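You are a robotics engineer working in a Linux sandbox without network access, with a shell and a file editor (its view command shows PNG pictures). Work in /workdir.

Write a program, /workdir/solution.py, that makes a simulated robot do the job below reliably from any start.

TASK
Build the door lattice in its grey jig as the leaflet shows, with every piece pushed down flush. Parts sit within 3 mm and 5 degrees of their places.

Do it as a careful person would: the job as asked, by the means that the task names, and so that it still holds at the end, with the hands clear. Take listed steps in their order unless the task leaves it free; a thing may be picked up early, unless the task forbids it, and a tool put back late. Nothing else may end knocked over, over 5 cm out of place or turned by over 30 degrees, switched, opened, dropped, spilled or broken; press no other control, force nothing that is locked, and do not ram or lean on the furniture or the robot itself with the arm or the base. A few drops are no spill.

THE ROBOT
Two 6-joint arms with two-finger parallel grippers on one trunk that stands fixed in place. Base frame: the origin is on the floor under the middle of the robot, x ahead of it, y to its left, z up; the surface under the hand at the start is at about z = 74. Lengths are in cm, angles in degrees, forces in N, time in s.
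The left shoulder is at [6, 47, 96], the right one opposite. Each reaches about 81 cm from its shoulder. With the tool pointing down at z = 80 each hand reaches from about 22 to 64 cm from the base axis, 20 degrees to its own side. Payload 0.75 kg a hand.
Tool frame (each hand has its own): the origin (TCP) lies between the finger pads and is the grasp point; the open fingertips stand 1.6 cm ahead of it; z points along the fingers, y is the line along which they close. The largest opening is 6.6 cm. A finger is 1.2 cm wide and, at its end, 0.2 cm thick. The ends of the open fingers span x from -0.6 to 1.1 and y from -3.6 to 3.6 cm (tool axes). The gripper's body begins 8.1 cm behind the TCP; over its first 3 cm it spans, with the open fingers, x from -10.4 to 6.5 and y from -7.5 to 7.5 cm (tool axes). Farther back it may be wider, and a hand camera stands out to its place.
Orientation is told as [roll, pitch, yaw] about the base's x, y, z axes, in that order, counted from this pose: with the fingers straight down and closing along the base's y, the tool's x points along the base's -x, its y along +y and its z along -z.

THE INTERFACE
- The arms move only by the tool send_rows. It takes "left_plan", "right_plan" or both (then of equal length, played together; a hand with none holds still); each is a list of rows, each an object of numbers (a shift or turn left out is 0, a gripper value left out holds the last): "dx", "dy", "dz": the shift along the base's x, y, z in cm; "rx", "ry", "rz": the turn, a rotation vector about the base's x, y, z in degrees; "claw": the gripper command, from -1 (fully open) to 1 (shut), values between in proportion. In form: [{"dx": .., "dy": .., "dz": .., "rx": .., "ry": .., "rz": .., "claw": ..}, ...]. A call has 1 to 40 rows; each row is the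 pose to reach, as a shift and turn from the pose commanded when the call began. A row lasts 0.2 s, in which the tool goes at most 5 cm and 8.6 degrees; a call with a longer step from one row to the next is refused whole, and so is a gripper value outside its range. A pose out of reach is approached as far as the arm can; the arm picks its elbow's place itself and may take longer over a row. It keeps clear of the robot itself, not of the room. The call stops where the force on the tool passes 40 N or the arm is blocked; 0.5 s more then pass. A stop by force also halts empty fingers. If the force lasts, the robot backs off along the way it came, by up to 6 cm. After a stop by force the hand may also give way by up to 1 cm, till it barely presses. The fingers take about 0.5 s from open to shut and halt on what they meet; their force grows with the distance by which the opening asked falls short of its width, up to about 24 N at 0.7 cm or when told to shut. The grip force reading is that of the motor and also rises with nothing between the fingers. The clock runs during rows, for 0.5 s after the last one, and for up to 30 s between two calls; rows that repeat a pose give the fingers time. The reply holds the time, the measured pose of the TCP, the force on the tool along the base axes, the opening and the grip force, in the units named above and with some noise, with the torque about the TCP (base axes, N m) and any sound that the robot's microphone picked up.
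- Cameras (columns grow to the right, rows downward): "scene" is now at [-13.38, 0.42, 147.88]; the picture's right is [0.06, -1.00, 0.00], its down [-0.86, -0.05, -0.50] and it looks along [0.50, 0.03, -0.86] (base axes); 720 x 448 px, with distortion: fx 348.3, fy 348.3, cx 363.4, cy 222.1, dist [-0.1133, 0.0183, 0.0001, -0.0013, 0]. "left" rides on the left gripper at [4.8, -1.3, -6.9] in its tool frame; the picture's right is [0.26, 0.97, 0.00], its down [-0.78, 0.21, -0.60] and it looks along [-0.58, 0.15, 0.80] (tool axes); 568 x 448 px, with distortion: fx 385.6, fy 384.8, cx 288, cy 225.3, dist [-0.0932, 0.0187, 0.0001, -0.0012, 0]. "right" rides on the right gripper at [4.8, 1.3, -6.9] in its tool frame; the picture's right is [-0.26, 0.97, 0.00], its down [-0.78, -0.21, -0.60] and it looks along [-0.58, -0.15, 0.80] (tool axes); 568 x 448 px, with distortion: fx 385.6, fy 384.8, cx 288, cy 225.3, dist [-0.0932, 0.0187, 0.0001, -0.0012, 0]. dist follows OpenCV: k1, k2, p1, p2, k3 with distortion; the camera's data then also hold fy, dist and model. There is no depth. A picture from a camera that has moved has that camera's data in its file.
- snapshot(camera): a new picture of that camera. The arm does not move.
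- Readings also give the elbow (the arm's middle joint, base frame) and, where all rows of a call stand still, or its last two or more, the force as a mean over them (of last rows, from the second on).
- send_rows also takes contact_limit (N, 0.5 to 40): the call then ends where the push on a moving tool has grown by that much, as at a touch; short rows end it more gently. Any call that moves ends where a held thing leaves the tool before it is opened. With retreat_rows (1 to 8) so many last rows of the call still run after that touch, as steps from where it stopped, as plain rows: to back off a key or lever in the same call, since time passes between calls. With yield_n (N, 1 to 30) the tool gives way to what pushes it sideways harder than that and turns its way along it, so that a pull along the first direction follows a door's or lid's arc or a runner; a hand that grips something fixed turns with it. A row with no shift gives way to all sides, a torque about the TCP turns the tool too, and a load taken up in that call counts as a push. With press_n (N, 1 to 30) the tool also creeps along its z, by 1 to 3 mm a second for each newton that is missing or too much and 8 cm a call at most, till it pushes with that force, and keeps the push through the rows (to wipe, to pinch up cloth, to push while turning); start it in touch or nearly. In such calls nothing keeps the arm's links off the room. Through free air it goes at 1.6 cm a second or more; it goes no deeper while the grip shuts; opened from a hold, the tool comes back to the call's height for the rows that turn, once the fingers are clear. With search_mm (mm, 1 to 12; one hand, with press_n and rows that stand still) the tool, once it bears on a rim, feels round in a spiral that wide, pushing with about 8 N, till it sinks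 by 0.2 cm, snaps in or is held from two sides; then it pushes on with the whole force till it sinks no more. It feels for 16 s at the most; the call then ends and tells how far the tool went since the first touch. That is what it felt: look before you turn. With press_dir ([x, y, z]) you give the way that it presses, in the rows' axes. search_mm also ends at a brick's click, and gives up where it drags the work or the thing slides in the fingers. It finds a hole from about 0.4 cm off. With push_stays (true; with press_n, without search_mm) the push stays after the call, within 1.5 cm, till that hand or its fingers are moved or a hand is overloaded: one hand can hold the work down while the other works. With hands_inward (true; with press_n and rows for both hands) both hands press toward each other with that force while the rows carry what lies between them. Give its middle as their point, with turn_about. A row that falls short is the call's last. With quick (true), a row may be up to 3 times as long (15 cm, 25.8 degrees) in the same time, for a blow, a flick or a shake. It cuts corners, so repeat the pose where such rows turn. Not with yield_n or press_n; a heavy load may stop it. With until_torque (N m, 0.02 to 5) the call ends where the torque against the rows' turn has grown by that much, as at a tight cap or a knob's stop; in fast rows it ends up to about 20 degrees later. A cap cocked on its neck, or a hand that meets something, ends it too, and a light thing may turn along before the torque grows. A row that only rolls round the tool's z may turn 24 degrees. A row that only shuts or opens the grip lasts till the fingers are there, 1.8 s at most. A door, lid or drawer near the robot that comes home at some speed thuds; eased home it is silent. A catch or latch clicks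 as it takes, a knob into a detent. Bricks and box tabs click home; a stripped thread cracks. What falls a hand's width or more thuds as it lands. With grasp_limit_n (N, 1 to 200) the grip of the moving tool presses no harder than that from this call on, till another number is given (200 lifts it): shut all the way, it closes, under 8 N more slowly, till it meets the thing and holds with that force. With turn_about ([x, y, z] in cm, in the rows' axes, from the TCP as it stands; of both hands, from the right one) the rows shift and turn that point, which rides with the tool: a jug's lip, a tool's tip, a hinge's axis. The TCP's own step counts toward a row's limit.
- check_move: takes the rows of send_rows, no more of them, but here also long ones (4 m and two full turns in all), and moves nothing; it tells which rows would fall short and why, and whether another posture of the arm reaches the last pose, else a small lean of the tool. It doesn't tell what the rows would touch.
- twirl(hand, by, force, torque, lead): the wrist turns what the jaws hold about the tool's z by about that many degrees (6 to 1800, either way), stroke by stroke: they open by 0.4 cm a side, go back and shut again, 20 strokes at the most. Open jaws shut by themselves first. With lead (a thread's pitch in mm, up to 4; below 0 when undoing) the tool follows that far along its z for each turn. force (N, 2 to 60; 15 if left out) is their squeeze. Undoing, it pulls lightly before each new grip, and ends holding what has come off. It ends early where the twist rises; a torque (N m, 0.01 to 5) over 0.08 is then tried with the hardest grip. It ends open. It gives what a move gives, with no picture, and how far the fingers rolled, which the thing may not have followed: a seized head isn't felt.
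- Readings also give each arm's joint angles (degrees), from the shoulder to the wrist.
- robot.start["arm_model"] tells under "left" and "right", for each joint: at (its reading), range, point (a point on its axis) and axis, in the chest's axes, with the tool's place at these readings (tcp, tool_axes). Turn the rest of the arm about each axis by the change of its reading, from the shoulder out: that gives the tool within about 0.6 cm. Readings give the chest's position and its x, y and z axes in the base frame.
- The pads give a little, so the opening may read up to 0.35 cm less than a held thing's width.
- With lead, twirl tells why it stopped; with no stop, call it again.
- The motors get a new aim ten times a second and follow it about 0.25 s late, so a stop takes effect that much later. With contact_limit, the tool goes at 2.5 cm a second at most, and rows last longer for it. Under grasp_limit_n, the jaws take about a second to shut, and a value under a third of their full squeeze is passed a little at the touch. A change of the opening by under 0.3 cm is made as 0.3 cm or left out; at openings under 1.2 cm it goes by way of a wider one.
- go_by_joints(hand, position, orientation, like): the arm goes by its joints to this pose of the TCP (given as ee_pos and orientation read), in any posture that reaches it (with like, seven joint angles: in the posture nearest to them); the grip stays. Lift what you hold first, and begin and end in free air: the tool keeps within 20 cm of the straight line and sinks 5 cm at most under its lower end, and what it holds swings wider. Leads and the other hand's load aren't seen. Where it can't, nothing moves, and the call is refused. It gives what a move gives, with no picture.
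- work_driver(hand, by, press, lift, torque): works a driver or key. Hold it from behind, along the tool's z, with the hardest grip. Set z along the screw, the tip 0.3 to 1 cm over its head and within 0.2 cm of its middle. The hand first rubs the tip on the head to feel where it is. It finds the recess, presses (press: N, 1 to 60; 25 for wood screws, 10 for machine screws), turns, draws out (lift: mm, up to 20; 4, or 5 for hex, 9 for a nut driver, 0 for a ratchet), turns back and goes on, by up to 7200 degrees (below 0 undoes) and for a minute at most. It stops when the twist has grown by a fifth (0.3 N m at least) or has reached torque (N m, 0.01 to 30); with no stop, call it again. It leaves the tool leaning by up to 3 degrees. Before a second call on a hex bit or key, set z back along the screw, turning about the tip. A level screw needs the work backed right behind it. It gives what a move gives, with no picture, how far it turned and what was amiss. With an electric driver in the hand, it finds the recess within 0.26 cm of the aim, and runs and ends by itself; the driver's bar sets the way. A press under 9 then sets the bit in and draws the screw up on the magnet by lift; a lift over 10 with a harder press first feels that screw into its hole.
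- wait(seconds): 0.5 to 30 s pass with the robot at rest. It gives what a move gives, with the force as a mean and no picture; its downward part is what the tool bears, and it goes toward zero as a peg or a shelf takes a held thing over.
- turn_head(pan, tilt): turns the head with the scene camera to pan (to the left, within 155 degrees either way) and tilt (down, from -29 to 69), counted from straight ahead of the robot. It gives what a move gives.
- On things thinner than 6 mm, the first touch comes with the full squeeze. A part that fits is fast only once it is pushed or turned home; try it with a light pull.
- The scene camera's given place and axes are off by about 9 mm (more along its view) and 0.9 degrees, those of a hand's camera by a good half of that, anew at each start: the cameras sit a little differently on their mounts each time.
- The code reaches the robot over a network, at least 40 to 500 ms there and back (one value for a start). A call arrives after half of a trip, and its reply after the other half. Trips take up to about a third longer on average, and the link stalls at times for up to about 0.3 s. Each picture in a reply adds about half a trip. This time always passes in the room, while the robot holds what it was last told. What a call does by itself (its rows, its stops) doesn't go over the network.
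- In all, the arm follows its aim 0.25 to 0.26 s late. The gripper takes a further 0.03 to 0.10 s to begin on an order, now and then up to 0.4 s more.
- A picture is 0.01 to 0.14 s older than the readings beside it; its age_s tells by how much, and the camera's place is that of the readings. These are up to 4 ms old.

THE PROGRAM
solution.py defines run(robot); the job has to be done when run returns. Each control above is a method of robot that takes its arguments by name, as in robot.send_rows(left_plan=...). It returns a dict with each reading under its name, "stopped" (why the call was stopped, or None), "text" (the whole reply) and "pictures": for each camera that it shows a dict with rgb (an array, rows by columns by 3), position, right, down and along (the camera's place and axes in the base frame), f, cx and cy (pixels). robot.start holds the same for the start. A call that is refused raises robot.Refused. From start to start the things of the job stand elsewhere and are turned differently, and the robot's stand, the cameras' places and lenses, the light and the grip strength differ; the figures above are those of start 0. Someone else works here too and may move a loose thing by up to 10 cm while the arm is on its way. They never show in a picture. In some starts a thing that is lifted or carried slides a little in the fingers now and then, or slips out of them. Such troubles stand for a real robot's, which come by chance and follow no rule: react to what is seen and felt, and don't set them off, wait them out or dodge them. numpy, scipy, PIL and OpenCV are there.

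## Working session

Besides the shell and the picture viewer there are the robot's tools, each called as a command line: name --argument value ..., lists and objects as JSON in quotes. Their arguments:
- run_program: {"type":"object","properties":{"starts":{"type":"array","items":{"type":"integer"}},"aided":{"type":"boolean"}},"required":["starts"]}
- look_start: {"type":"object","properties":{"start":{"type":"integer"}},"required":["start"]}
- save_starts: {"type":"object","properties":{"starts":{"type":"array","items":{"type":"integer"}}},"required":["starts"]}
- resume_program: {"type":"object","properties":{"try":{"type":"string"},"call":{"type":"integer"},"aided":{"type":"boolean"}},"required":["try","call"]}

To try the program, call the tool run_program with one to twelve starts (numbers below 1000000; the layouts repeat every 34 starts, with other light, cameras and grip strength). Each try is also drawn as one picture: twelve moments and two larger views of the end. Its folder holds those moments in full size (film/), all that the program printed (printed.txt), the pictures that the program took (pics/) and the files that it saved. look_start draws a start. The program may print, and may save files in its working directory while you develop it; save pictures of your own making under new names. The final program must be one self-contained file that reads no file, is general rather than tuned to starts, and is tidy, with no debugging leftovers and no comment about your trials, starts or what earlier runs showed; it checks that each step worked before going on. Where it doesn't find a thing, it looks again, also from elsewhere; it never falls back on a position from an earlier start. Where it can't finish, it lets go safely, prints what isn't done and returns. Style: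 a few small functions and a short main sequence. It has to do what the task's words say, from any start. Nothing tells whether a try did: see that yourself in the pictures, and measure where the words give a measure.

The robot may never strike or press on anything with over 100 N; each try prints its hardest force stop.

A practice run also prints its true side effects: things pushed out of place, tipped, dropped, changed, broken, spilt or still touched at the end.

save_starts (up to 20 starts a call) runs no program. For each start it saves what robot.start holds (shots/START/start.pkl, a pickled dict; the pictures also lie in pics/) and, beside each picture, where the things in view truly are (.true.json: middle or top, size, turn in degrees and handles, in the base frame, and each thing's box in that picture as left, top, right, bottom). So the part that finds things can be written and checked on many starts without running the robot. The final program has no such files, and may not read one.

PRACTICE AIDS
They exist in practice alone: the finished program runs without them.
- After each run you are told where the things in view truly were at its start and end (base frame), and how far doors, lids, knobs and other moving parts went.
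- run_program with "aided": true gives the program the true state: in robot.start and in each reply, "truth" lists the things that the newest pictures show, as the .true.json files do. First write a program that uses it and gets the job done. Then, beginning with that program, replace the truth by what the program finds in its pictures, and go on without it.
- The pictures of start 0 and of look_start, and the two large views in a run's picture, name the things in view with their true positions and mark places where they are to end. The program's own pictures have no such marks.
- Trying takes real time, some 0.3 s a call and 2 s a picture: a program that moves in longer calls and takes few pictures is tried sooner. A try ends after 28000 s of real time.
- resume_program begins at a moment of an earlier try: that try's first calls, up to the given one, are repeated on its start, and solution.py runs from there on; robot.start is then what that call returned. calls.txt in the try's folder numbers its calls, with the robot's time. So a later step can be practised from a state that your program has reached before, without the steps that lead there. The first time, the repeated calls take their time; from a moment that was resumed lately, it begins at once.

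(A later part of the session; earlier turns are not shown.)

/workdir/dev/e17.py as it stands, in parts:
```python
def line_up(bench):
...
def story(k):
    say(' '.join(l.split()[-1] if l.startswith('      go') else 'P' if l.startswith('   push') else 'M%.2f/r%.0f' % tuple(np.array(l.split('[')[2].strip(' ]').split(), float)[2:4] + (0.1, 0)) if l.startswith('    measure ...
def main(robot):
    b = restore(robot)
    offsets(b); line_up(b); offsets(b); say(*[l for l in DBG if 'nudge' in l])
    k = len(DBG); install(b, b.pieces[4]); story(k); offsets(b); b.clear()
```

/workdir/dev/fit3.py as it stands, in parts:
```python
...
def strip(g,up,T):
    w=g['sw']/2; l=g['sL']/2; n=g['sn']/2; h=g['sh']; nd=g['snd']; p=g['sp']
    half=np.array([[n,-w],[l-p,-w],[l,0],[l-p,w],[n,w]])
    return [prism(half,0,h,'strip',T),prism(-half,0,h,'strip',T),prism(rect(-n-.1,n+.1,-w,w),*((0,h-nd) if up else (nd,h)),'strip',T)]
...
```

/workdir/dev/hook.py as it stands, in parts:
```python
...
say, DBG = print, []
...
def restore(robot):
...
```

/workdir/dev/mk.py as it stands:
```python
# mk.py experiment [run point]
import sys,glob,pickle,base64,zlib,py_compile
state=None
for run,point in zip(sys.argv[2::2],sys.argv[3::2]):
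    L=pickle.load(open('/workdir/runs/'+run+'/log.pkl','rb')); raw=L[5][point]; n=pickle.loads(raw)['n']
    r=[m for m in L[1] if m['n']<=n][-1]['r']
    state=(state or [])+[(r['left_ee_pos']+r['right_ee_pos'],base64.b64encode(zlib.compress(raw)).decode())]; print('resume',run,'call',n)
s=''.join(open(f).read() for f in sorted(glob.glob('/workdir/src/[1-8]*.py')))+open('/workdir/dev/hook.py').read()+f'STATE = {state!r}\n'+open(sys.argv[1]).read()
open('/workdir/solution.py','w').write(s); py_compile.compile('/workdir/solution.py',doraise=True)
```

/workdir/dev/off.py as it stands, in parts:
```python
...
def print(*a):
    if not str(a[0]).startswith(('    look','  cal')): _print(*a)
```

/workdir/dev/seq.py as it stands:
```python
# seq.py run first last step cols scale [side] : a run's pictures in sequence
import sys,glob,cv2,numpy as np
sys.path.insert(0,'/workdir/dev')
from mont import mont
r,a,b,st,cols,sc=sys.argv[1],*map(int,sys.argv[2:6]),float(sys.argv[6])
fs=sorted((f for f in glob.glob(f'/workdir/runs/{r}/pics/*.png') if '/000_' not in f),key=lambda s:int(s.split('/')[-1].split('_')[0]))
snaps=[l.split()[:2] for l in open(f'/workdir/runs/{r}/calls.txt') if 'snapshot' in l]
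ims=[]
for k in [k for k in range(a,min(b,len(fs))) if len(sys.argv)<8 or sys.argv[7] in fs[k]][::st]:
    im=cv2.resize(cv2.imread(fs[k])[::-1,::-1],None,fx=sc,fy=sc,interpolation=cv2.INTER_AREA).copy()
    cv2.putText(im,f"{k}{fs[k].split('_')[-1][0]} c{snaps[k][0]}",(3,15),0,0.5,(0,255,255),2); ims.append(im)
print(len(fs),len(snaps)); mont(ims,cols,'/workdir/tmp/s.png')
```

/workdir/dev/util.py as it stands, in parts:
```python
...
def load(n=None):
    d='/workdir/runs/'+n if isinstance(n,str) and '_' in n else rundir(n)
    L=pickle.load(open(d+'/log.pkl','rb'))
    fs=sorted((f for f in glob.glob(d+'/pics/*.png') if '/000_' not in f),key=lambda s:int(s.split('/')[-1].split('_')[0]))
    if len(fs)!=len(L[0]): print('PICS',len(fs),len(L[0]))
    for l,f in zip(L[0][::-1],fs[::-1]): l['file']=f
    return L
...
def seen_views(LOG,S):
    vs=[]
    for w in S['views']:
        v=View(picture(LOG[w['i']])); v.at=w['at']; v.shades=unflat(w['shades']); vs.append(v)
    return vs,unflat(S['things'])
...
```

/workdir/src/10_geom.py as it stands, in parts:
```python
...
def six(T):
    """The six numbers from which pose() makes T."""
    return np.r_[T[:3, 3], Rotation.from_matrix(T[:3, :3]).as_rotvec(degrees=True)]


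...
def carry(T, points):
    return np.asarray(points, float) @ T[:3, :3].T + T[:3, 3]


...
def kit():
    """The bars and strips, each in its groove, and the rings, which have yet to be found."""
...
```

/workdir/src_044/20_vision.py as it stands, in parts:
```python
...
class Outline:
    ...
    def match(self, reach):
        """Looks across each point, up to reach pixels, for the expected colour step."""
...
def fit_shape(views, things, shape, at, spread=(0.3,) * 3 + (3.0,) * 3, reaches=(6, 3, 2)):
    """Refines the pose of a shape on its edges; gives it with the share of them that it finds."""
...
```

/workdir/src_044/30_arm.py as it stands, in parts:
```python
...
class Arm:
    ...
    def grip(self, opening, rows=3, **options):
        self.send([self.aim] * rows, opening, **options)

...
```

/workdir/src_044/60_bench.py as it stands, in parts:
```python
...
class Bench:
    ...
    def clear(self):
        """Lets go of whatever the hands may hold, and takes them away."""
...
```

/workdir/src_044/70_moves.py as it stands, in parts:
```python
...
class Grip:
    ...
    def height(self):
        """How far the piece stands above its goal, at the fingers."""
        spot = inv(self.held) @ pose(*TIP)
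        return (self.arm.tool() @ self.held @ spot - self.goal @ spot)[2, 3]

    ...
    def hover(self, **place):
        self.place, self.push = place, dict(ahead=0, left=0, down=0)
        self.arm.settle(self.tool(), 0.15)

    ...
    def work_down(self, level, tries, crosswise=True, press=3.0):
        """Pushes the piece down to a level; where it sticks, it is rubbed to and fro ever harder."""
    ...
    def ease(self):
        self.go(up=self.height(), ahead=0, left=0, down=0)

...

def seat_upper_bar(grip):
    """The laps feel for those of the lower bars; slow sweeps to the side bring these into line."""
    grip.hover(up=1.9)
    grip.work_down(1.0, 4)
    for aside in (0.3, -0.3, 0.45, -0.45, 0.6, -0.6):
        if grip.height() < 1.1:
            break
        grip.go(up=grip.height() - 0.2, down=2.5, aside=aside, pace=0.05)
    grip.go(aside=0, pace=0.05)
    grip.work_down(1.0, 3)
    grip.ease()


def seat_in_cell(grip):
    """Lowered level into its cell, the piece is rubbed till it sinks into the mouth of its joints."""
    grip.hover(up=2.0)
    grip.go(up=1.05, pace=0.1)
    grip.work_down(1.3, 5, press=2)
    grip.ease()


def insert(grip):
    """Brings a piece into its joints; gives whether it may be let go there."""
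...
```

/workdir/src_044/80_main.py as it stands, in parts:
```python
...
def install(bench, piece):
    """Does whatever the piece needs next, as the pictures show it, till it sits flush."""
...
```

```bash
cd /workdir && cat > dev/k9.py <<'E'
import re,glob,sys,numpy as np
for name in sys.argv[2:]:
  for f in sorted(glob.glob(f'/workdir/runs/0{sys.argv[1]}*/dbg.txt')):
    out=[]; on=False
    for l in open(f):
        l=l.rstrip()
        if re.match(name+' (left|right)',l): on=True; out=[l.split()[2][0]]
        if l.startswith('POINT '+name+' done'): break
        if not on: continue
        if l.startswith('      go'): out.append(l.split()[-1])
        if l.startswith('      press'): out.append(l.split()[1]+':'+l.split()[-1].strip(']') if l.split()[-1]!=']' else l.split()[1]+':'+l.split()[-2])
        if l.startswith('    measure') and len(out)>1: v=np.array(l.split('[')[2].strip(' ]').split(),float); out.append('M%.2f'%(v[2]+.1))
    print(name,f.split('/')[-2][-2:],' '.join(out)[:260])
E
python3 dev/k9.py 41 'bar 8' 'bar 7' 'bar 6' 'strip 2' 'strip 6'; python3 dev/k9.py 4[5-8] 'bar 5'
```

```text
bar 8 36 r 1.59 1.38 1.36 1.22 1.06 1.01 0.93 0.91 M0.86 2:0.7 9:0.1 16:0.08 26:0.07 M0.02
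bar 8 38 r 1.45 1.15 0.98 0.98 1.01 M0.97 2:1.03 9:0.26 16:0.01 M-0.02
bar 8 40 r 1.53 1.18 0.9 0.87 0.89 M0.73 2:0.54 9:0.28 16:0.05 M0.01
bar 8 41 r 1.52 1.24 1.12 0.98 0.97 0.98 M0.96 2:0.97 9:0.03 16:0.01 M0.02
bar 8 50 r 1.7 1.49 1.25 0.9 0.91 0.92 M0.61 2:0.7 9:0.62 16:0.03 M-0.01
bar 8 51 r 1.42 1.07 0.83 0.78 0.75 M0.67 2:0.61 9:-0.01 16:-0.01 M0.02
bar 8 52 r 1.63 1.31 1.23 0.85 0.87 0.87 0.88 M0.82 2:0.85 9:0.05 16:0.06 M0.03
bar 8 53 r 1.01 0.79 0.89 0.92 M0.60 2:0.57 9:0.03 16:0.03 M0.01
bar 7 36 r 1.5 1.32 1.2 0.98 0.92 0.66 M0.77 2:0.61 9:0.14 16:0.13 26:0.16 26:0.14 M0.03
bar 7 38 r 1.64 1.1 0.94 0.92 0.9 M0.76 2:0.63 9:0.03 16:0.02 M0.00
bar 7 40 r 1.4 1.31 0.91 0.85 0.85 0.81 M0.76 2:0.82 9:0.81 16:0.82 26:0.79 26:0.77 M0.69 2:0.81 9:0.18 16:-0.57 M0.04
bar 7 41 r 1.45 1.14 0.78 0.94 1.2 M0.78 2:0.82 9:0.1 16:0.04 M0.01
bar 7 50 r 1.38 1.13 0.91 0.7 0.54 M0.47 2:0.3 9:0.04 16:0.03 M0.01
bar 7 51 r 1.47 0.99 1.07 0.86 0.88 M0.83 2:0.66 9:0.03 16:0.02 M0.02
bar 7 52 r 1.46 1.08 0.8 0.79 0.8 M0.82 2:1.12 9:0.19 16:0.11 26:0.11 26:0.1 M0.03
bar 7 53 r 1.4 1.18 0.64 0.55 0.5 M0.56 2:0.35 9:0.1 16:0.09 26:0.06 M0.01
bar 6 36 l 1.56 1.51 1.34 1.22 1.16 1.07 1.07 1.06 1.06 1.0 1.19 M0.87 2:0.95 9:0.83 16:0.1 26:0.01 M0.02
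bar 6 38 l 1.63 1.42 1.16 1.08 1.07 1.05 0.91 0.8 0.78 M0.72 2:0.45 9:0.07 16:0.04 M0.00
bar 6 40 l 1.55 1.39 1.31 1.3 1.04 0.96 0.93 M0.75 2:0.49 9:0.13 16:0.11 26:0.11 26:0.1 M0.03
bar 6 41 l 1.39 1.2 1.0 1.07 0.98 1.12 M0.85 2:0.92 9:0.13 16:0.07 M0.01
bar 6 50 l 1.89 1.83 1.64 1.4 1.31 0.89 0.92 1.0 0.94 1.47 M1.06 2:0.85 9:0.34 16:0.3 26:0.03 M0.00
bar 6 51 l 1.82 1.38 1.26 0.98 0.98 1.05 M0.81 2:0.71 9:0. 16:0.01 M0.00
bar 6 52 l 1.58 1.21 1.06 1.03 1.01 1.0 0.87 M0.80 2:0.14 9:0.05 16:0.04 M0.00
bar 6 53 l 0.99 1.27 0.82 0.81 M0.75 2:0.27 9:0.07 16:0.08 M0.01
strip 2 36 r 1.18 1.18 M1.17 2:1.14 9:0.71 16:0.51 26:0.08 26:0.04 M0.05
strip 2 38 r 1.5 1.42 1.42 1.31 1.3 1.24 1.24 M1.23 2:1.28 9:1.02 16:0.01 M0.13 2:0.26 9:0.06 16:0.07 M0.05
strip 2 40 r 1.55 2.02 2.34 1.56 1.51 1.53 1.47 1.51 1.52 1.47 1.5 1.4 1.39 1.36 1.16 1.19 M1.36 2:1.46 9:1.37 16:0.95 26:0.34 26:0.1 M0.05
strip 2 41 r 1.12 1.17 M1.17 2:1.13 9:1.13 16:1.01 26:0.79 26:0.61 M0.73 2:0.91 9:0.82 16:0.79 28:0.35 28:-0.12 M0.24 2:0.02 9:0.09 16:0.08 30:0.05 M0.22 2:0.11 9:0.26 16:0.08 32:0.01 M0.11 2:0.18 9:0.05 16:0.03 M0.04
strip 2 50 r 1.49 1.38 1.42 1.34 1.27 1.45 M1.38 2:1.45 9:0.79 16:0.61 26:0.46 26:0.43 M0.68 2:0.92 9:0.32 16:0.03 M0.24 2:0.36 9:0.14 16:0.03 M0.07
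strip 2 51 r 1.74 2.41 2.06 1.69 1.5 1.41 1.34 1.5 1.77 1.73 1.95 2.31 2.53 3.52 2.19 1.62 1.51 1.52 2.31 3.11 2.43 3.44 1.34 1.35 1.35 1.29 1.38 M1.37 2:1.31 9:1.27 16:1.18 26:0.83 26:-0.41 M0.01
strip 2 52 r 1.33 1.49 1.36 1.29 1.3 M1.33 2:1.4 9:1.05 16:0.5 26:0.01 M-0.01
strip 2 53 r 1.33 1.33 1.3 1.24 1.25 M1.37 2:1.45 9:1.41 16:1.22 26:0.35 M0.63 2:1.01 9:0.59 16:-0.08 M0.10 2:0.2 9:0.15 16:0.07 M0.04
strip 6 36 r 1.42 1.42 1.44 1.38 1.37 1.31 1.29 1.27 1.26 M1.31 2:1.4 9:0.83 16:0.75 26:0.74 26:0.72 M0.00
strip 6 38 r 1.46 1.47 1.45 1.33 1.34 1.28 1.29 M1.29 2:1.34 9:1.23 16:0.06 M0.02
strip 6 40 r 1.47 1.47 1.46 1.46 1.45 1.44 1.43 1.38 1.38 1.36 1.34 M1.39 2:1.45 9:1.29 16:0.88 26:0.88 26:0.89 M0.87 2:1.3 9:1.3 16:1.3 28:1.25 28:1.26 M0.87 2:1.29 9:1.26 16:1.23 30:1.24 30:1.25 M0.88 2:1.27 9:1.24 16:1.25 32:1.27 32:0.09 M0.03
strip 6 41 r 1.29 1.44 M1.30 2:1.17 9:0.31 16:0.03 M0.02
strip 6 50 r 1.28 1.3 M1.30 2:1.36 9:1.1 16:0.11 26:-0.03 M0.01
strip 6 51 r 1.25 1.24 M1.30 2:1.27 9:1.24 16:1.17 26:0.6 26:-0.39 M0.00
strip 6 52 r 1.44 1.41 1.41 1.36 1.31 1.29 1.34 M1.31 2:1.29 9:1.14 16:0.82 26:0. M0.03
strip 6 53 r 1.52 1.5 1.51 1.36 1.36 1.31 1.3 1.26 1.32 M1.23 2:1.18 9:0.79 16:0.02 M0.01
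bar 5 50 l 2.04 2.05 1.63 1.18 1.22 1.17 1.21 1.17 1.27 1.15 1.18 1.16 1.21 1.16 1.24 1.19 1.16 1.31 1.15 1.24 M1.10 2:1.16 9:1.14 16:1.14 26:0.95 26:0.96 M0.94 2:1.22 9:1.19 16:1.14 28:0.8 28:0.19 M0.71 2:1.24 9:0.91 16:0.87 30:0.55 30:0.09 M0.42 2:0.47 9:0.44 16:0.45
bar 5 41 l 1.57 1.39 1.36 1.36 1.34 1.34 1.33 1.32 1.33 1.27 1.29 1.25 1.25 1.26 1.22 1.22 1.21 1.23 M1.17 2:1.26 9:1.22 16:0.98 26:0.76 26:0.75 M0.71 2:0.85 9:0.82 16:0.74 28:0.76 28:0.15 M0.85 2:0.9 9:0.72 16:0.24 30:0.19 30:0.18 M0.87 2:0.81 9:0.73 16:0.18 32:0.1 32
bar 5 52 l 1.4 1.26 1.26 1.26 1.25 1.26 1.27 1.25 1.26 1.22 1.24 1.23 1.22 1.22 1.21 1.19 1.18 1.34 M1.14 2:1.16 9:1.11 16:0.97 26:0.89 26:0.73 M0.72 2:1.09 9:1.07 16:0.8 28:0.07 M0.47 2:0.57 9:0.3 16:0.14 30:0.13 30:0.12 M0.63 2:0.66 9:0.65 16:0.65 32:0.09 32:0.06 M0.
bar 5 53 l 1.14 1.15 1.15 1.14 1.14 1.13 1.14 1.12 1.11 1.08 1.06 1.05 1.06 1.05 1.05 1.04 1.04 M1.02 2:1.07 9:1.05 16:1.02 26:0.75 26:0.62 M0.58 2:0.7 9:0.69 16:0.26 28:0.14 28:0.14 M0.65 2:0.92 9:0.79 16:0.72 30:0.42 30:0.15 M0.63 2:0.65 9:0.61 16:0.52 32:0.15 32:0.1
```

```bash
cd /workdir && cat > dev/t11.py <<'E'
# lower bars' poses while bar 5 is stuck
exec(open('/workdir/dev/util.py').read())
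K=kit()
for run in sys.argv[1:]:
    L=load(run); T=[l for l in open(f'/workdir/runs/{run}/dbg.txt') if l.startswith(('    measure','    sight','    thread'))]
    print(run)
    for k,S in enumerate(L[4]):
        if S['name']!='bar 5' or len(S['views'])<2: continue
        vs,th=seen_views(L[0],S); out=[]
        for i in range(4):
            p=K[i]; others=th[:3+i]+th[4+i:]
            at,share=fit_shape(vs,others,p.shape,p.place,(.3,.3,.3,10,1,1),(3,2,2))
            e=carry(at,[(10.2,0,-.8),(10.2,0,.8)])-carry(p.place,[(10.2,0,-.8),(10.2,0,.8)])
            out.append(f'base {e[0,0]:+.2f} top {e[1,0]:+.2f} y{e[0,1]:+.2f} z{e[0,2]:+.2f}')
        b=six(th[-1][1]); print(T[k].split()[0][0],f'x{b[0]:+.2f} y{b[1]-10.2:+.2f} h{b[2]+.1:.2f} |',' | '.join(out))
E
python3 dev/t11.py 045_start50 046_start41 047_start52 048_start53
```

```text
PICS 22 21
045_start50
s x-0.12 y-0.12 h3.28 | base -0.04 top -0.03 y+0.02 z-0.01 | base +0.04 top +0.01 y+0.01 z+0.01 | base +0.02 top -0.02 y+0.05 z-0.02 | base -0.09 top -0.02 y+0.05 z-0.01
m x-0.01 y+0.09 h1.10 | base -0.03 top -0.02 y+0.02 z-0.03 | base +0.03 top +0.03 y+0.03 z-0.00 | base +0.05 top -0.00 y+0.03 z-0.03 | base -0.10 top -0.02 y+0.01 z+0.00
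m x-0.01 y+0.12 h0.94 | base -0.06 top -0.05 y+0.03 z-0.01 | base +0.07 top +0.02 y+0.04 z+0.00 | base +0.04 top -0.02 y+0.03 z-0.01 | base -0.11 top -0.02 y+0.02 z-0.00
m x+0.01 y+0.06 h0.71 | base -0.00 top +0.00 y+0.01 z+0.00 | base +0.01 top -0.00 y+0.02 z-0.00 | base -0.04 top -0.02 y+0.02 z-0.02 | base -0.11 top +0.01 y+0.03 z+0.43
m x-0.04 y+0.04 h0.42 | base -0.28 top +0.25 y-0.03 z+0.07 | base +0.06 top -0.06 y+0.02 z-0.01 | base -0.04 top -0.01 y+0.02 z-0.03 | base -0.11 top -0.02 y+0.04 z-0.02
m x-0.03 y+0.05 h0.29 | base -0.02 top -0.06 y+0.01 z+0.33 | base +0.10 top -0.02 y+0.01 z-0.01 | base -0.04 top -0.02 y+0.02 z-0.01 | base -0.10 top -0.02 y+0.04 z-0.01
m x-0.01 y+0.08 h0.10 | base +0.02 top +0.01 y+0.01 z-0.03 | base +0.04 top +0.02 y+0.01 z-0.01 | base +0.03 top -0.01 y+0.01 z-0.01 | base -0.10 top +0.01 y+0.03 z+0.01
PICS 20 19
046_start41
s x-0.29 y+0.04 h2.93 | base -0.03 top -0.02 y+0.02 z-0.01 | base +0.03 top +0.04 y+0.03 z-0.02 | base -0.04 top +0.00 y+0.04 z-0.00 | base -0.03 top +0.05 y+0.06 z-0.04
m x+0.03 y+0.03 h1.17 | base -0.03 top -0.03 y+0.00 z-0.00 | base +0.02 top +0.02 y+0.02 z+0.00 | base -0.00 top +0.04 y+0.02 z-0.02 | base -0.09 top -0.01 y+0.05 z-0.03
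m x+0.02 y+0.00 h0.71 | base -0.01 top -0.00 y+0.00 z-0.03 | base +0.04 top +0.04 y+0.03 z-0.01 | base -0.02 top +0.02 y+0.02 z-0.02 | base -0.09 top +0.01 y+0.03 z-0.04
m x+0.00 y+0.04 h0.85 | base -0.12 top -0.14 y-0.02 z+0.18 | base -0.00 top -0.04 y+0.01 z-0.01 | base -0.25 top +0.03 y+0.00 z+0.27 | base -0.04 top +0.06 y+0.04 z+0.47
m x-0.03 y+0.01 h0.87 | base -0.14 top -0.06 y-0.02 z+0.24 | base -0.06 top -0.08 y+0.02 z+0.31 | base +0.03 top -0.04 y+0.01 z-0.00 | base -0.11 top +0.02 y+0.01 z+0.23
m x-0.02 y+0.06 h0.13 | base +0.04 top -0.02 y+0.00 z-0.00 | base +0.05 top +0.00 y+0.02 z-0.00 | base +0.05 top -0.01 y-0.00 z-0.00 | base -0.12 top -0.04 y+0.03 z-0.01
PICS 20 19
047_start52
s x-0.21 y-0.22 h3.02 | base -0.04 top -0.03 y+0.01 z+0.02 | base +0.06 top -0.02 y+0.01 z+0.03 | base +0.04 top -0.02 y+0.04 z-0.01 | base -0.02 top +0.05 y+0.06 z-0.02
m x+0.04 y+0.07 h1.14 | base +0.00 top +0.01 y+0.03 z+0.00 | base +0.02 top -0.01 y+0.03 z+0.01 | base -0.04 top -0.00 y+0.02 z-0.01 | base -0.04 top +0.03 y+0.02 z-0.01
m x+0.03 y+0.02 h0.72 | base -0.00 top +0.00 y+0.03 z+0.00 | base +0.01 top -0.01 y+0.04 z-0.00 | base -0.01 top +0.03 y+0.02 z-0.01 | base -0.05 top +0.03 y+0.01 z-0.03
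m x+0.05 y+0.02 h0.47 | base +0.02 top +0.03 y-0.00 z-0.02 | base +0.04 top +0.00 y+0.03 z-0.01 | base +0.03 top +0.07 y+0.02 z-0.02 | base -0.12 top +0.07 y+0.03 z+0.46
m x+0.04 y+0.00 h0.63 | base -0.06 top -0.05 y+0.00 z+0.21 | base +0.04 top -0.00 y+0.04 z-0.01 | base -0.03 top +0.03 y+0.02 z-0.01 | base -0.09 top +0.09 y+0.03 z+0.43
m x-0.03 y+0.07 h0.07 | base +0.03 top +0.01 y-0.00 z-0.02 | base +0.05 top +0.00 y+0.02 z-0.00 | base +0.06 top +0.01 y+0.01 z-0.01 | base -0.12 top -0.04 y+0.04 z-0.01
PICS 20 19
048_start53
s x-0.27 y+0.07 h2.83 | base -0.01 top +0.00 y+0.02 z+0.01 | base -0.02 top +0.02 y+0.03 z+0.00 | base -0.05 top +0.02 y+0.05 z-0.03 | base -0.02 top +0.06 y+0.06 z-0.04
m x+0.06 y+0.05 h1.02 | base +0.00 top +0.01 y-0.03 z-0.00 | base -0.01 top -0.00 y+0.06 z-0.01 | base +0.04 top +0.03 y+0.06 z-0.02 | base -0.06 top +0.03 y-0.03 z-0.01
m x-0.00 y+0.02 h0.58 | base +0.03 top +0.02 y+0.01 z-0.02 | base +0.01 top +0.02 y+0.01 z-0.02 | base +0.00 top -0.00 y+0.03 z-0.01 | base -0.10 top -0.01 y-0.01 z-0.02
m x+0.02 y+0.01 h0.65 | base -0.02 top -0.02 y+0.04 z-0.01 | base -0.02 top -0.00 y+0.03 z+0.12 | base -0.03 top +0.02 y+0.02 z-0.03 | base -0.11 top +0.08 y-0.02 z+0.35
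m x+0.02 y+0.06 h0.63 | base -0.10 top -0.12 y+0.02 z+0.11 | base +0.03 top +0.03 y+0.01 z-0.04 | base -0.08 top +0.04 y+0.03 z+0.09 | base -0.16 top -0.05 y+0.03 z+0.14
m x-0.01 y+0.07 h0.12 | base +0.05 top -0.02 y+0.00 z-0.00 | base +0.05 top +0.04 y+0.01 z-0.03 | base +0.04 top -0.01 y+0.01 z-0.01 | base -0.12 top +0.02 y+0.03 z+0.01
```

```bash
cd /workdir && python3 - <<'E'
s=open('dev/e17.py').read()
s=s[:s.index('def main')]+'''
def seat_upper_bar(grip):
    if grip.piece.name != 'bar 5': return old_seat(grip)
    grip.hover(up=1.9)
    grip.work_down(1.35, 5)
    say('mouth', round(grip.height(), 2)); out = []
    def go(tag, **k): out.append(f'{tag}{grip.go(**k):.2f}')
    for f in (8, 15, 22, 22, 26):
        go(f'| {f}:', up=max(grip.height() - 0.2, 0.2), down=f)
        if grip.height() < 0.45: break
        r = f / 4
        go('y', aside=[0.2, -0.2, 0], left=[r, -r, 0], pace=0.1)
        go('x', along=[0.2, -0.2, 0], ahead=[r, -r, 0], pace=0.1)
        go('u', up=grip.height(), down=0)
    grip.ease()
    say(*out)
def main(robot):
    b = restore(robot)
    if LINE: line_up(b)
    k = len(DBG); install(b, b.pieces[4]); story(k); b.clear()
LINE = False
'''
open('dev/e18.py','w').write(s)
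E
python3 dev/mk.py dev/e18.py 041_start50 'bar 4 done' 041_start41 'bar 4 done' 041_start52 'bar 4 done' 041_start53 'bar 4 done'
```

```text
resume 041_start50 call 297
resume 041_start41 call 221
resume 041_start52 call 215
resume 041_start53 call 211
```

resume_program --try "041_start50" --call 297

```text
start 50: the program ran to its end; ended at 1667 s after 556 calls; force stops 0; side effects: none; picture: runs/049_start50/film.png
truly, at the start (base frame, cm): 
truly, at the end (base frame, cm): 
mouth 1.33
| 8:1.29 y1.28 x1.29 u1.48 | 15:1.28 y1.19 x1.18 u1.22 | 22:0.97 y0.93 x0.92 u0.91 | 22:0.88 y0.85 x0.85 u1.17 | 26:0.85 y0.80 x0.79 u0.79
mouth 1.78
| 8:1.79 y1.78 x1.77 u2.05 | 15:1.79 y1.70 x1.68 u1.69 | 22:1.64 y1.63 x1.59 u1.86 | 22:1.63 y1.59 x1.55 u1.59 | 26:1.52 y1.51 x1.48 u1.82
mouth 2.14
| 8:2.13 y2.15 x2.15 u2.45 | 15:2.18 y2.12 x2.11 u2.12 | 22:2.09 y2.08 x2.08 u2.39 | 22:2.09 y2.05 x2.04 u2.05 | 26:2.02 y1.98 x1.97 u2.16
mouth 1.67
| 8:1.66 y1.65 x1.63 u1.72 | 15:1.62 y1.61 x1.57 u1.71 | 22:1.57 y1.44 x1.37 u1.39 | 22:1.36 y1.36 x1.33 u1.36 | 26:1.27 y1.26 x1.23 u1.41
mouth 1.63
| 8:1.61 y1.56 x1.56 u1.63 | 15:1.54 y1.52 x1.52 u1.56 | 22:1.50 y1.48 x1.47 u1.56 | 22:1.47 y1.45 x1.44 u1.49 | 26:1.42 y1.37 x1.34 u1.43
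mouth 2.16
| 8:2.15 y2.13 x2.13 u2.21 | 15:2.13 y2.11 x2.11 u2.18 | 22:2.08 y2.05 x2.03 u2.38 | 22:2.04 y2.01 x2.00 u2.00 | 26:1.98 y1.96 x1.94 u2.17
mouth 1.88
| 8:1.82 y1.81 x1.81 u1.87 | 15:1.80 y1.79 x1.79 u1.85 | 22:1.77 y1.75 x1.75 u1.82 | 22:1.74 y1.72 x1.72 u1.80 | 26:1.70 y1.65 x1.65 u1.76
CRASH Traceback (most recent call last):
  File "solution.py", line 1659, in run
    try: main(Spy(robot))
         ~~~~^^^^^^^^^^^^
  File "solution.py", line 1702, in main
    k = len(DBG); install(b, b.pieces[4]); story(k); b.clear()
                  ~~~~~~~^^^^^^^^^^^^^^^^
  File "solution.py", line 1593, in install
    raise Trouble(f'{piece.name} does not go in')
<run_path>.Trouble: bar 5 does not go in
```

resume_program --try "041_start53" --call 211

```text
start 53: the program ran to its end; ended at 822 s after 198 calls; force stops 0; side effects: none; picture: runs/050_start53/film.png
truly, at the start (base frame, cm): 
truly, at the end (base frame, cm): 
mouth 1.34
| 8:1.31 y1.26 x1.25 u2.02 | 15:1.29 y1.25 x1.22 u1.20 | 22:0.72 y0.67 x0.65 u0.64 | 22:0.54 y0.45 x0.41 u0.41 | 26:0.26

bar 5 left (0, 0, 0, 0, 20) [ 0.  10.2 -0.1] 2.1 M-0.91/r0 
   STOP 222 stopped in row 4 (left hand): the held thing left the tool; the commanded pose is now the measured one 
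bar 5: the left arm was stopped M-0.96/r-4 M-0.89/r72 
bar 5 left (-90, 1.5, 0.0, 0, 0) [-19.   0.   3.] 1.0 M-0.94/r72 
bar 5 right (0, 5.2, 0.0, 180, 0) [-19.    0.   -1.3] 6.9 0.11 
bar 5 left (0, 0, 0, 180, 20) [ 0.  10.2 -0.1] 2.0 M-1.21/r-0 1.36 1.34 1.31 1.26 1.25 2.02 1.29 1.25 1.22 1.2 0.72 0.67 0.65 0.64 0.54 0.45 0.41 0.41 0.26 0.27 M0.73/r-2 P M0.72/r-2 P M1.00/r0 P M0.74/r0 P M0.17/r1 P M0.14/r1
```

```bash
cd /workdir && python3 dev/k3.py 049_start50 'bar 5' | cut -c1-420; python3 dev/t11.py 049_start50 050_start53 | cut -c1-200 | head -40;  python3 dev/seq.py 049_start50 0 24 1 6 0.6
```

```text
== 049_start50 bar 5
left (0, 0, 0, 180, 20) ->0.,10.2 c2.2: M0 0.92(-0.5,31.6,-1.00 y0 p-0 r0) g1.1 S1 0.84(0.0,10.1,3.17 y180 p-0 r-0) M2 0.87(0.0,10.3,0.81 y1 p1 r-1) P M3 0.86(-0.0,10.3,0.82 y1 p1 r-0) P M4 0.84(-0.0,10.2,0.62 y0 p0 r15)
left (0, 1.5, 0.0, 180, 20) ->0.,10.2 c2.3: M5 0.87(-0.0,10.2,0.61 y0 p0 r15) g1.27 S6 0.5(0.0,10.3,2.88 y-179 p0 r-1) S7 0.41(-19.0,0.1,3.18 y91 p0 r-0)
left (0, 0, 0, 0, 20) ->0.,10.2 c2.0: M8 0.11(-19.0,-0.0,-1.30 y89 p0 r0) M9 0.8(-18.6,-0.9,0.11 y90 p2 r1) k0.99 M10 0.82(-18.4,-1.3,-0.19 y90 p1 r0) k0.25 k0.54 k0.79 M11 0.93(-16.8,2.7,-1.88 y92 p2 r-4)
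left (0, 5.2, 0.0, 180, 10) ->0.,10.2 c2.2: M12 0.7(-17.4,2.5,-1.92 y92 p2 r-4) g0.0 T: is not in the fingers M13 0.68(-17.8,0.6,-0.66 y90 p-3 r1) k0.99 M14 0.77(-18.0,-1.3,-0.37 y-91 p4 r-1)
left (0, 0, 0, 0, 20) ->0.,10.2 c2.4: M15 0.76(-17.9,-1.4,-0.38 y-91 p4 r-1) g1.13 S16 0.73(0.2,10.3,3.05 y1 p0 r0) M17 0.76(0.1,10.1,1.54 y0 p-5 r2) M18 0.76(0.1,10.1,1.54 y0 p-5 r1) M19 0.41(10.2,0.0,0.01 y90 p-1 r1) M20 0.67(3.2,0.0,-0.91 y90 p-0 r-1) M21 0.05(-3.3,0.0,0.58 y90 p-1 r-0) M22 0.06(-10.2,0.0,-0.30 y90 p0 r-1) M23 0.78(0.1,10.1,1.53 y0 p-5 r1)
left (0, 6.7, 0.0, 180, 10) ->0.,10.2 c2.5: M24 0.91(0.1,10.1,1.52 y0 p-5 r1) g1.13 S25 0.8(0.0,10.1,3.12 y180 p0 r-1) M26 0.81(0.1,10.2,1.54 y-180 p5 r-0)
left (0, 0, 0, 0, 25) ->0.,10.2 c2.5: M27 0.91(0.1,10.2,1.53 y-180 p4 r-0) g1.1 S28 0.86(-0.1,9.9,3.25 y0 p-0 r1) M29 0.79(0.1,10.3,1.31 y-0 p-6 r-0)
left (0, 0, 0, 180, 25) ->0.,10.2 c2.6: M30 0.91(0.1,10.3,1.30 y-0 p-6 r-0) g0.0 T: is not in the fingers M31 0.84(0.1,10.0,1.30 y-179 p6 r1)
left (0, 1.5, 0.0, 180, 25) ->0.,10.2 c2.7: M32 0.87(0.1,10.0,1.29 y-179 p6 r1) g1.1 S33 0.66(0.1,10.2,3.01 y-180 p1 r-1) M34 0.83(0.1,10.3,1.24 y-0 p-6 r-1)
left (0, 8.0, 0.0, 180, 10) ->0.,10.2 c2.6: M35 0.9(0.1,10.3,1.24 y-0 p-6 r-1) g1.1 S36 0.64(-0.1,10.1,2.95 y-180 p2 r-1) M37 0.84(0.1,10.2,1.23 y180 p6 r1)
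left (0, 5.2, 0.0, 180, 20) ->0.,10.2 c2.7: M38 0.88(0.1,10.2,1.22 y180 p6 r1) g1.1 S39 0.76(-0.0,10.1,3.20 y-180 p1 r-1) M40 0.84(0.1,10.2,1.23 y0 p-6 r-1)
PICS 68 67
049_start50
s x+0.03 y-0.11 h3.27 | base -0.09 top -0.07 y-0.00 z+0.01 | base +0.04 top -0.01 y+0.01 z+0.02 | base -0.04 top +0.00 y-0.04 z-0.00 | base -0.10 top -0.03 y-0.02 z-0.02
m x+0.02 y+0.08 h0.91 | base -0.05 top -0.04 y-0.03 z-0.00 | base +0.05 top -0.02 y+0.07 z+0.02 | base +0.04 top -0.02 y-0.05 z-0.01 | base -0.08 top +0.02 y+0.05 z-0.00
m x-0.03 y+0.10 h0.92 | base -0.12 top -0.11 y-0.01 z+0.02 | base +0.05 top -0.01 y+0.09 z+0.02 | base +0.03 top -0.03 y-0.03 z+0.01 | base -0.12 top -0.02 y+0.07 z+0.00
m x-0.02 y+0.03 h0.72 | base -0.04 top -0.05 y-0.00 z+0.03 | base +0.05 top -0.03 y+0.06 z+0.03 | base +0.03 top -0.04 y-0.04 z+0.01 | base -0.11 top -0.04 y-0.02 z+0.04
s x+0.03 y+0.10 h2.98 | base -0.15 top +0.19 y-0.15 z-0.10 | base +0.22 top -0.10 y-0.03 z+0.01 | base -0.05 top +0.01 y-0.01 z-0.03 | base -0.01 top -0.06 y+0.01 z+0.12
s x-19.00 y-10.12 h3.28 | base -0.05 top -0.01 y+0.06 z+0.08 | base +0.07 top +0.07 y-0.05 z+0.00 | base -0.03 top -0.06 y-0.00 z-0.09 | base +0.17 top +0.02 y+0.05 z+0.17
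m x-18.63 y-11.09 h0.21 | base -0.05 top -0.12 y-0.03 z-0.22 | base +0.06 top +0.06 y+0.03 z+0.00 | base -0.04 top -0.09 y+0.00 z-0.11 | base +0.06 top -0.09 y+0.06 z+0.08
m x-18.36 y-11.49 h-0.09 | base -0.03 top -0.12 y-0.02 z-0.24 | base +0.06 top +0.06 y-0.09 z+0.00 | base -0.06 top -0.16 y+0.00 z-0.20 | base +0.10 top +0.04 y+0.04 z+0.09
m x-16.78 y-7.50 h-1.78 | base +0.00 top +0.00 y+0.00 z+0.00 | base +0.00 top +0.00 y+0.00 z+0.00 | base +0.00 top +0.00 y+0.00 z+0.00 | base +0.00 top +0.02 y+0.01 z-0.13
m x-17.78 y-9.65 h-0.56 | base -0.03 top -0.04 y-0.01 z-0.18 | base +0.04 top +0.04 y-0.09 z+0.00 | base +0.10 top +0.12 y-0.15 z+0.02 | base +0.18 top +0.05 y-0.02 z+0.07
m x-17.97 y-11.54 h-0.27 | base -0.00 top -0.02 y+0.04 z-0.17 | base +0.05 top +0.06 y-0.10 z+0.00 | base -0.05 top -0.05 y-0.20 z-0.08 | base +0.07 top -0.02 y+0.12 z+0.18
s x+0.17 y+0.08 h3.15 | base -0.05 top +0.06 y-0.24 z-0.16 | base +0.10 top +0.09 y-0.13 z-0.11 | base +0.01 top +0.01 y-0.01 z-0.01 | base +0.02 top -0.11 y+0.06 z+0.06
m x+0.10 y-0.08 h1.64 | base +0.00 top +0.05 y+0.02 z-0.02 | base +0.07 top -0.07 y+0.05 z+0.04 | base -0.00 top -0.01 y+0.15 z-0.08 | base -0.03 top -0.14 y-0.02 z-0.04
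m x+0.10 y-0.10 h1.64 | base -0.01 top +0.04 y-0.00 z-0.02 | base +0.07 top -0.06 y+0.05 z+0.04 | base -0.00 top -0.01 y+0.15 z-0.08 | base -0.06 top -0.14 y-0.04 z-0.05
m x+0.11 y-0.12 h1.63 | base -0.06 top -0.01 y-0.13 z+0.01 | base -0.08 top -0.11 y-0.03 z-0.11 | base +0.01 top +0.01 y+0.14 z-0.15 | base -0.06 top -0.12 y-0.02 z-0.05
s x+0.02 y-0.10 h3.22 | base -0.09 top -0.04 y-0.05 z+0.00 | base +0.08 top +0.04 y-0.03 z-0.21 | base +0.07 top +0.13 y-0.17 z-0.15 | base -0.16 top -0.19 y+0.08 z+0.02
m x+0.09 y+0.03 h1.64 | base -0.15 top -0.07 y-0.22 z+0.07 | base -0.09 top -0.16 y-0.07 z-0.08 | base +0.03 top +0.04 y+0.10 z-0.11 | base -0.16 top -0.13 y-0.05 z-0.06
s x-0.08 y-0.31 h3.35 | base -0.08 top -0.03 y-0.09 z-0.05 | base -0.03 top -0.03 y-0.11 z-0.21 | base +0.05 top -0.01 y-0.00 z+0.01 | base -0.10 top -0.10 y-0.02 z-0.07
m x+0.09 y+0.08 h1.41 | base -0.04 top -0.02 y+0.03 z-0.02 | base -0.33 top -0.19 y+0.12 z+0.16 | base +0.02 top +0.04 y+0.11 z-0.10 | base -0.10 top -0.08 y-0.06 z+0.01
m x+0.09 y-0.22 h1.40 | base -0.04 top -0.03 y-0.04 z-0.03 | base -0.18 top -0.14 y-0.08 z+0.12 | base -0.03 top -0.01 y+0.10 z-0.07 | base -0.05 top -0.08 y-0.03 z-0.06
s x+0.14 y+0.01 h3.11 | base +0.28 top +0.12 y-0.04 z+0.14 | base -0.01 top -0.03 y-0.03 z-0.17 | base +0.05 top +0.01 y-0.01 z-0.04 | base -0.08 top -0.10 y-0.01 z-0.05
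m x+0.09 y+0.11 h1.34 | base -0.02 top -0.01 y+0.02 z-0.02 | base -0.29 top -0.19 y+0.11 z+0.18 | base +0.03 top +0.04 y+0.08 z-0.09 | base -0.14 top -0.16 y+0.02 z-0.05
s x-0.07 y-0.13 h3.05 | base +0.16 top +0.10 y-0.05 z+0.11 | base -0.12 top +0.12 y-0.15 z+0.06 | base +0.06 top +0.14 y-0.17 z-0.15 | base +0.03 top +0.02 y+0.07 z-0.01
m x+0.13 y+0.01 h1.33 | base -0.06 top +0.00 y+0.01 z-0.01 | base -0.19 top -0.07 y-0.04 z+0.09 | base -0.07 top -0.01 y+0.01 z-0.07 | base +0.01 top +0.02 y+0.01 z-0.02
s x-0.02 y-0.08 h3.30 | base +0.36 top +0.19 y-0.24 z+0.09 | base -0.04 top -0.01 y-0.13 z-0.22 | base +0.01 top +0.11 y-0.15 z-0.16 | base -0.14 top -0.13 y+0.04 z-0.00
m x+0.12 y+0.03 h1.33 | base -0.04 top +0.01 y+0.04 z-0.02 | base -0.18 top -0.09 y-0.00 z+0.12 | base +0.06 top +0.03 y+0.10 z-0.09 | base -0.11 top -0.11 y-0.08 z-0.09
PICS 26 25
050_start53
m x-1.46 y+16.99 h-0.96 | base -0.02 top -0.01 y+0.02 z-0.01 | base -0.00 top +0.01 y+0.02 z-0.01 | base -0.00 top +0.05 y+0.03 z-0.05 | base +0.07 top +0.12 y+0.00 z-0.15
m x-0.53 y+21.39 h-0.89 | base -0.03 top -0.02 y+0.02 z-0.01 | base +0.00 top -0.00 y+0.02 z-0.00 | base -0.01 top +0.04 y+0.02 z-0.05 | base +0.07 top +0.11 y-0.00 z-0.14
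s x-19.27 y-10.15 h3.22 | base +0.05 top -0.03 y-0.00 z+0.03 | base +0.03 top +0.02 y+0.03 z-0.03 | base +0.08 top -0.02 y+0.00 z+0.03 | base -0.07 top -0.03 y-0.09 z+0.03
s x-18.96 y-9.89 h2.59 | base +0.00 top +0.00 y+0.00 z+0.00 | base +0.01 top +0.02 y+0.02 z-0.00 | base +0.03 top -0.01 y+0.03 z-0.02 | base +0.01 top +0.05 y-0.06 z-0.04
s x-0.32 y+0.03 h2.79 | base -0.00 top +0.01 y+0.01 z+0.00 | base -0.01 top +0.03 y+0.03 z-0.01 | base -0.05 top +0.02 y+0.02 z-0.02 | base -0.01 top +0.06 y-0.03 z-0.03
m x+0.04 y-0.03 h0.73 | base -0.01 top -0.00 y-0.03 z+0.00 | base -0.01 top -0.01 y+0.01 z+0.01 | base +0.09 top +0.02 y-0.00 z-0.01 | base -0.07 top +0.04 y-0.03 z-0.02
m x+0.03 y-0.01 h0.72 | base +0.01 top +0.02 y-0.01 z-0.01 | base -0.01 top -0.01 y+0.01 z+0.01 | base +0.08 top +0.01 y-0.00 z-0.01 | base -0.08 top +0.02 y-0.03 z-0.02
m x-0.05 y-0.01 h1.00 | base -0.12 top -0.12 y+0.05 z+0.26 | base -0.03 top +0.01 y+0.00 z+0.46 | base +0.09 top -0.01 y-0.01 z+0.00 | base -0.08 top +0.03 y-0.03 z+0.05
m x+0.00 y-0.02 h0.74 | base -0.06 top -0.12 y+0.01 z+0.51 | base +0.01 top -0.02 y+0.01 z-0.00 | base -0.02 top +0.01 y+0.01 z+0.02 | base -0.02 top +0.17 y+0.01 z+0.34
m x-0.02 y+0.05 h0.17 | base +0.03 top -0.08 y+0.00 z+0.03 | base +0.02 top +0.01 y-0.01 z-0.01 | base +0.04 top -0.01 y-0.01 z-0.01 | base -0.14 top +0.02 y-0.02 z+0.02
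68 122
```

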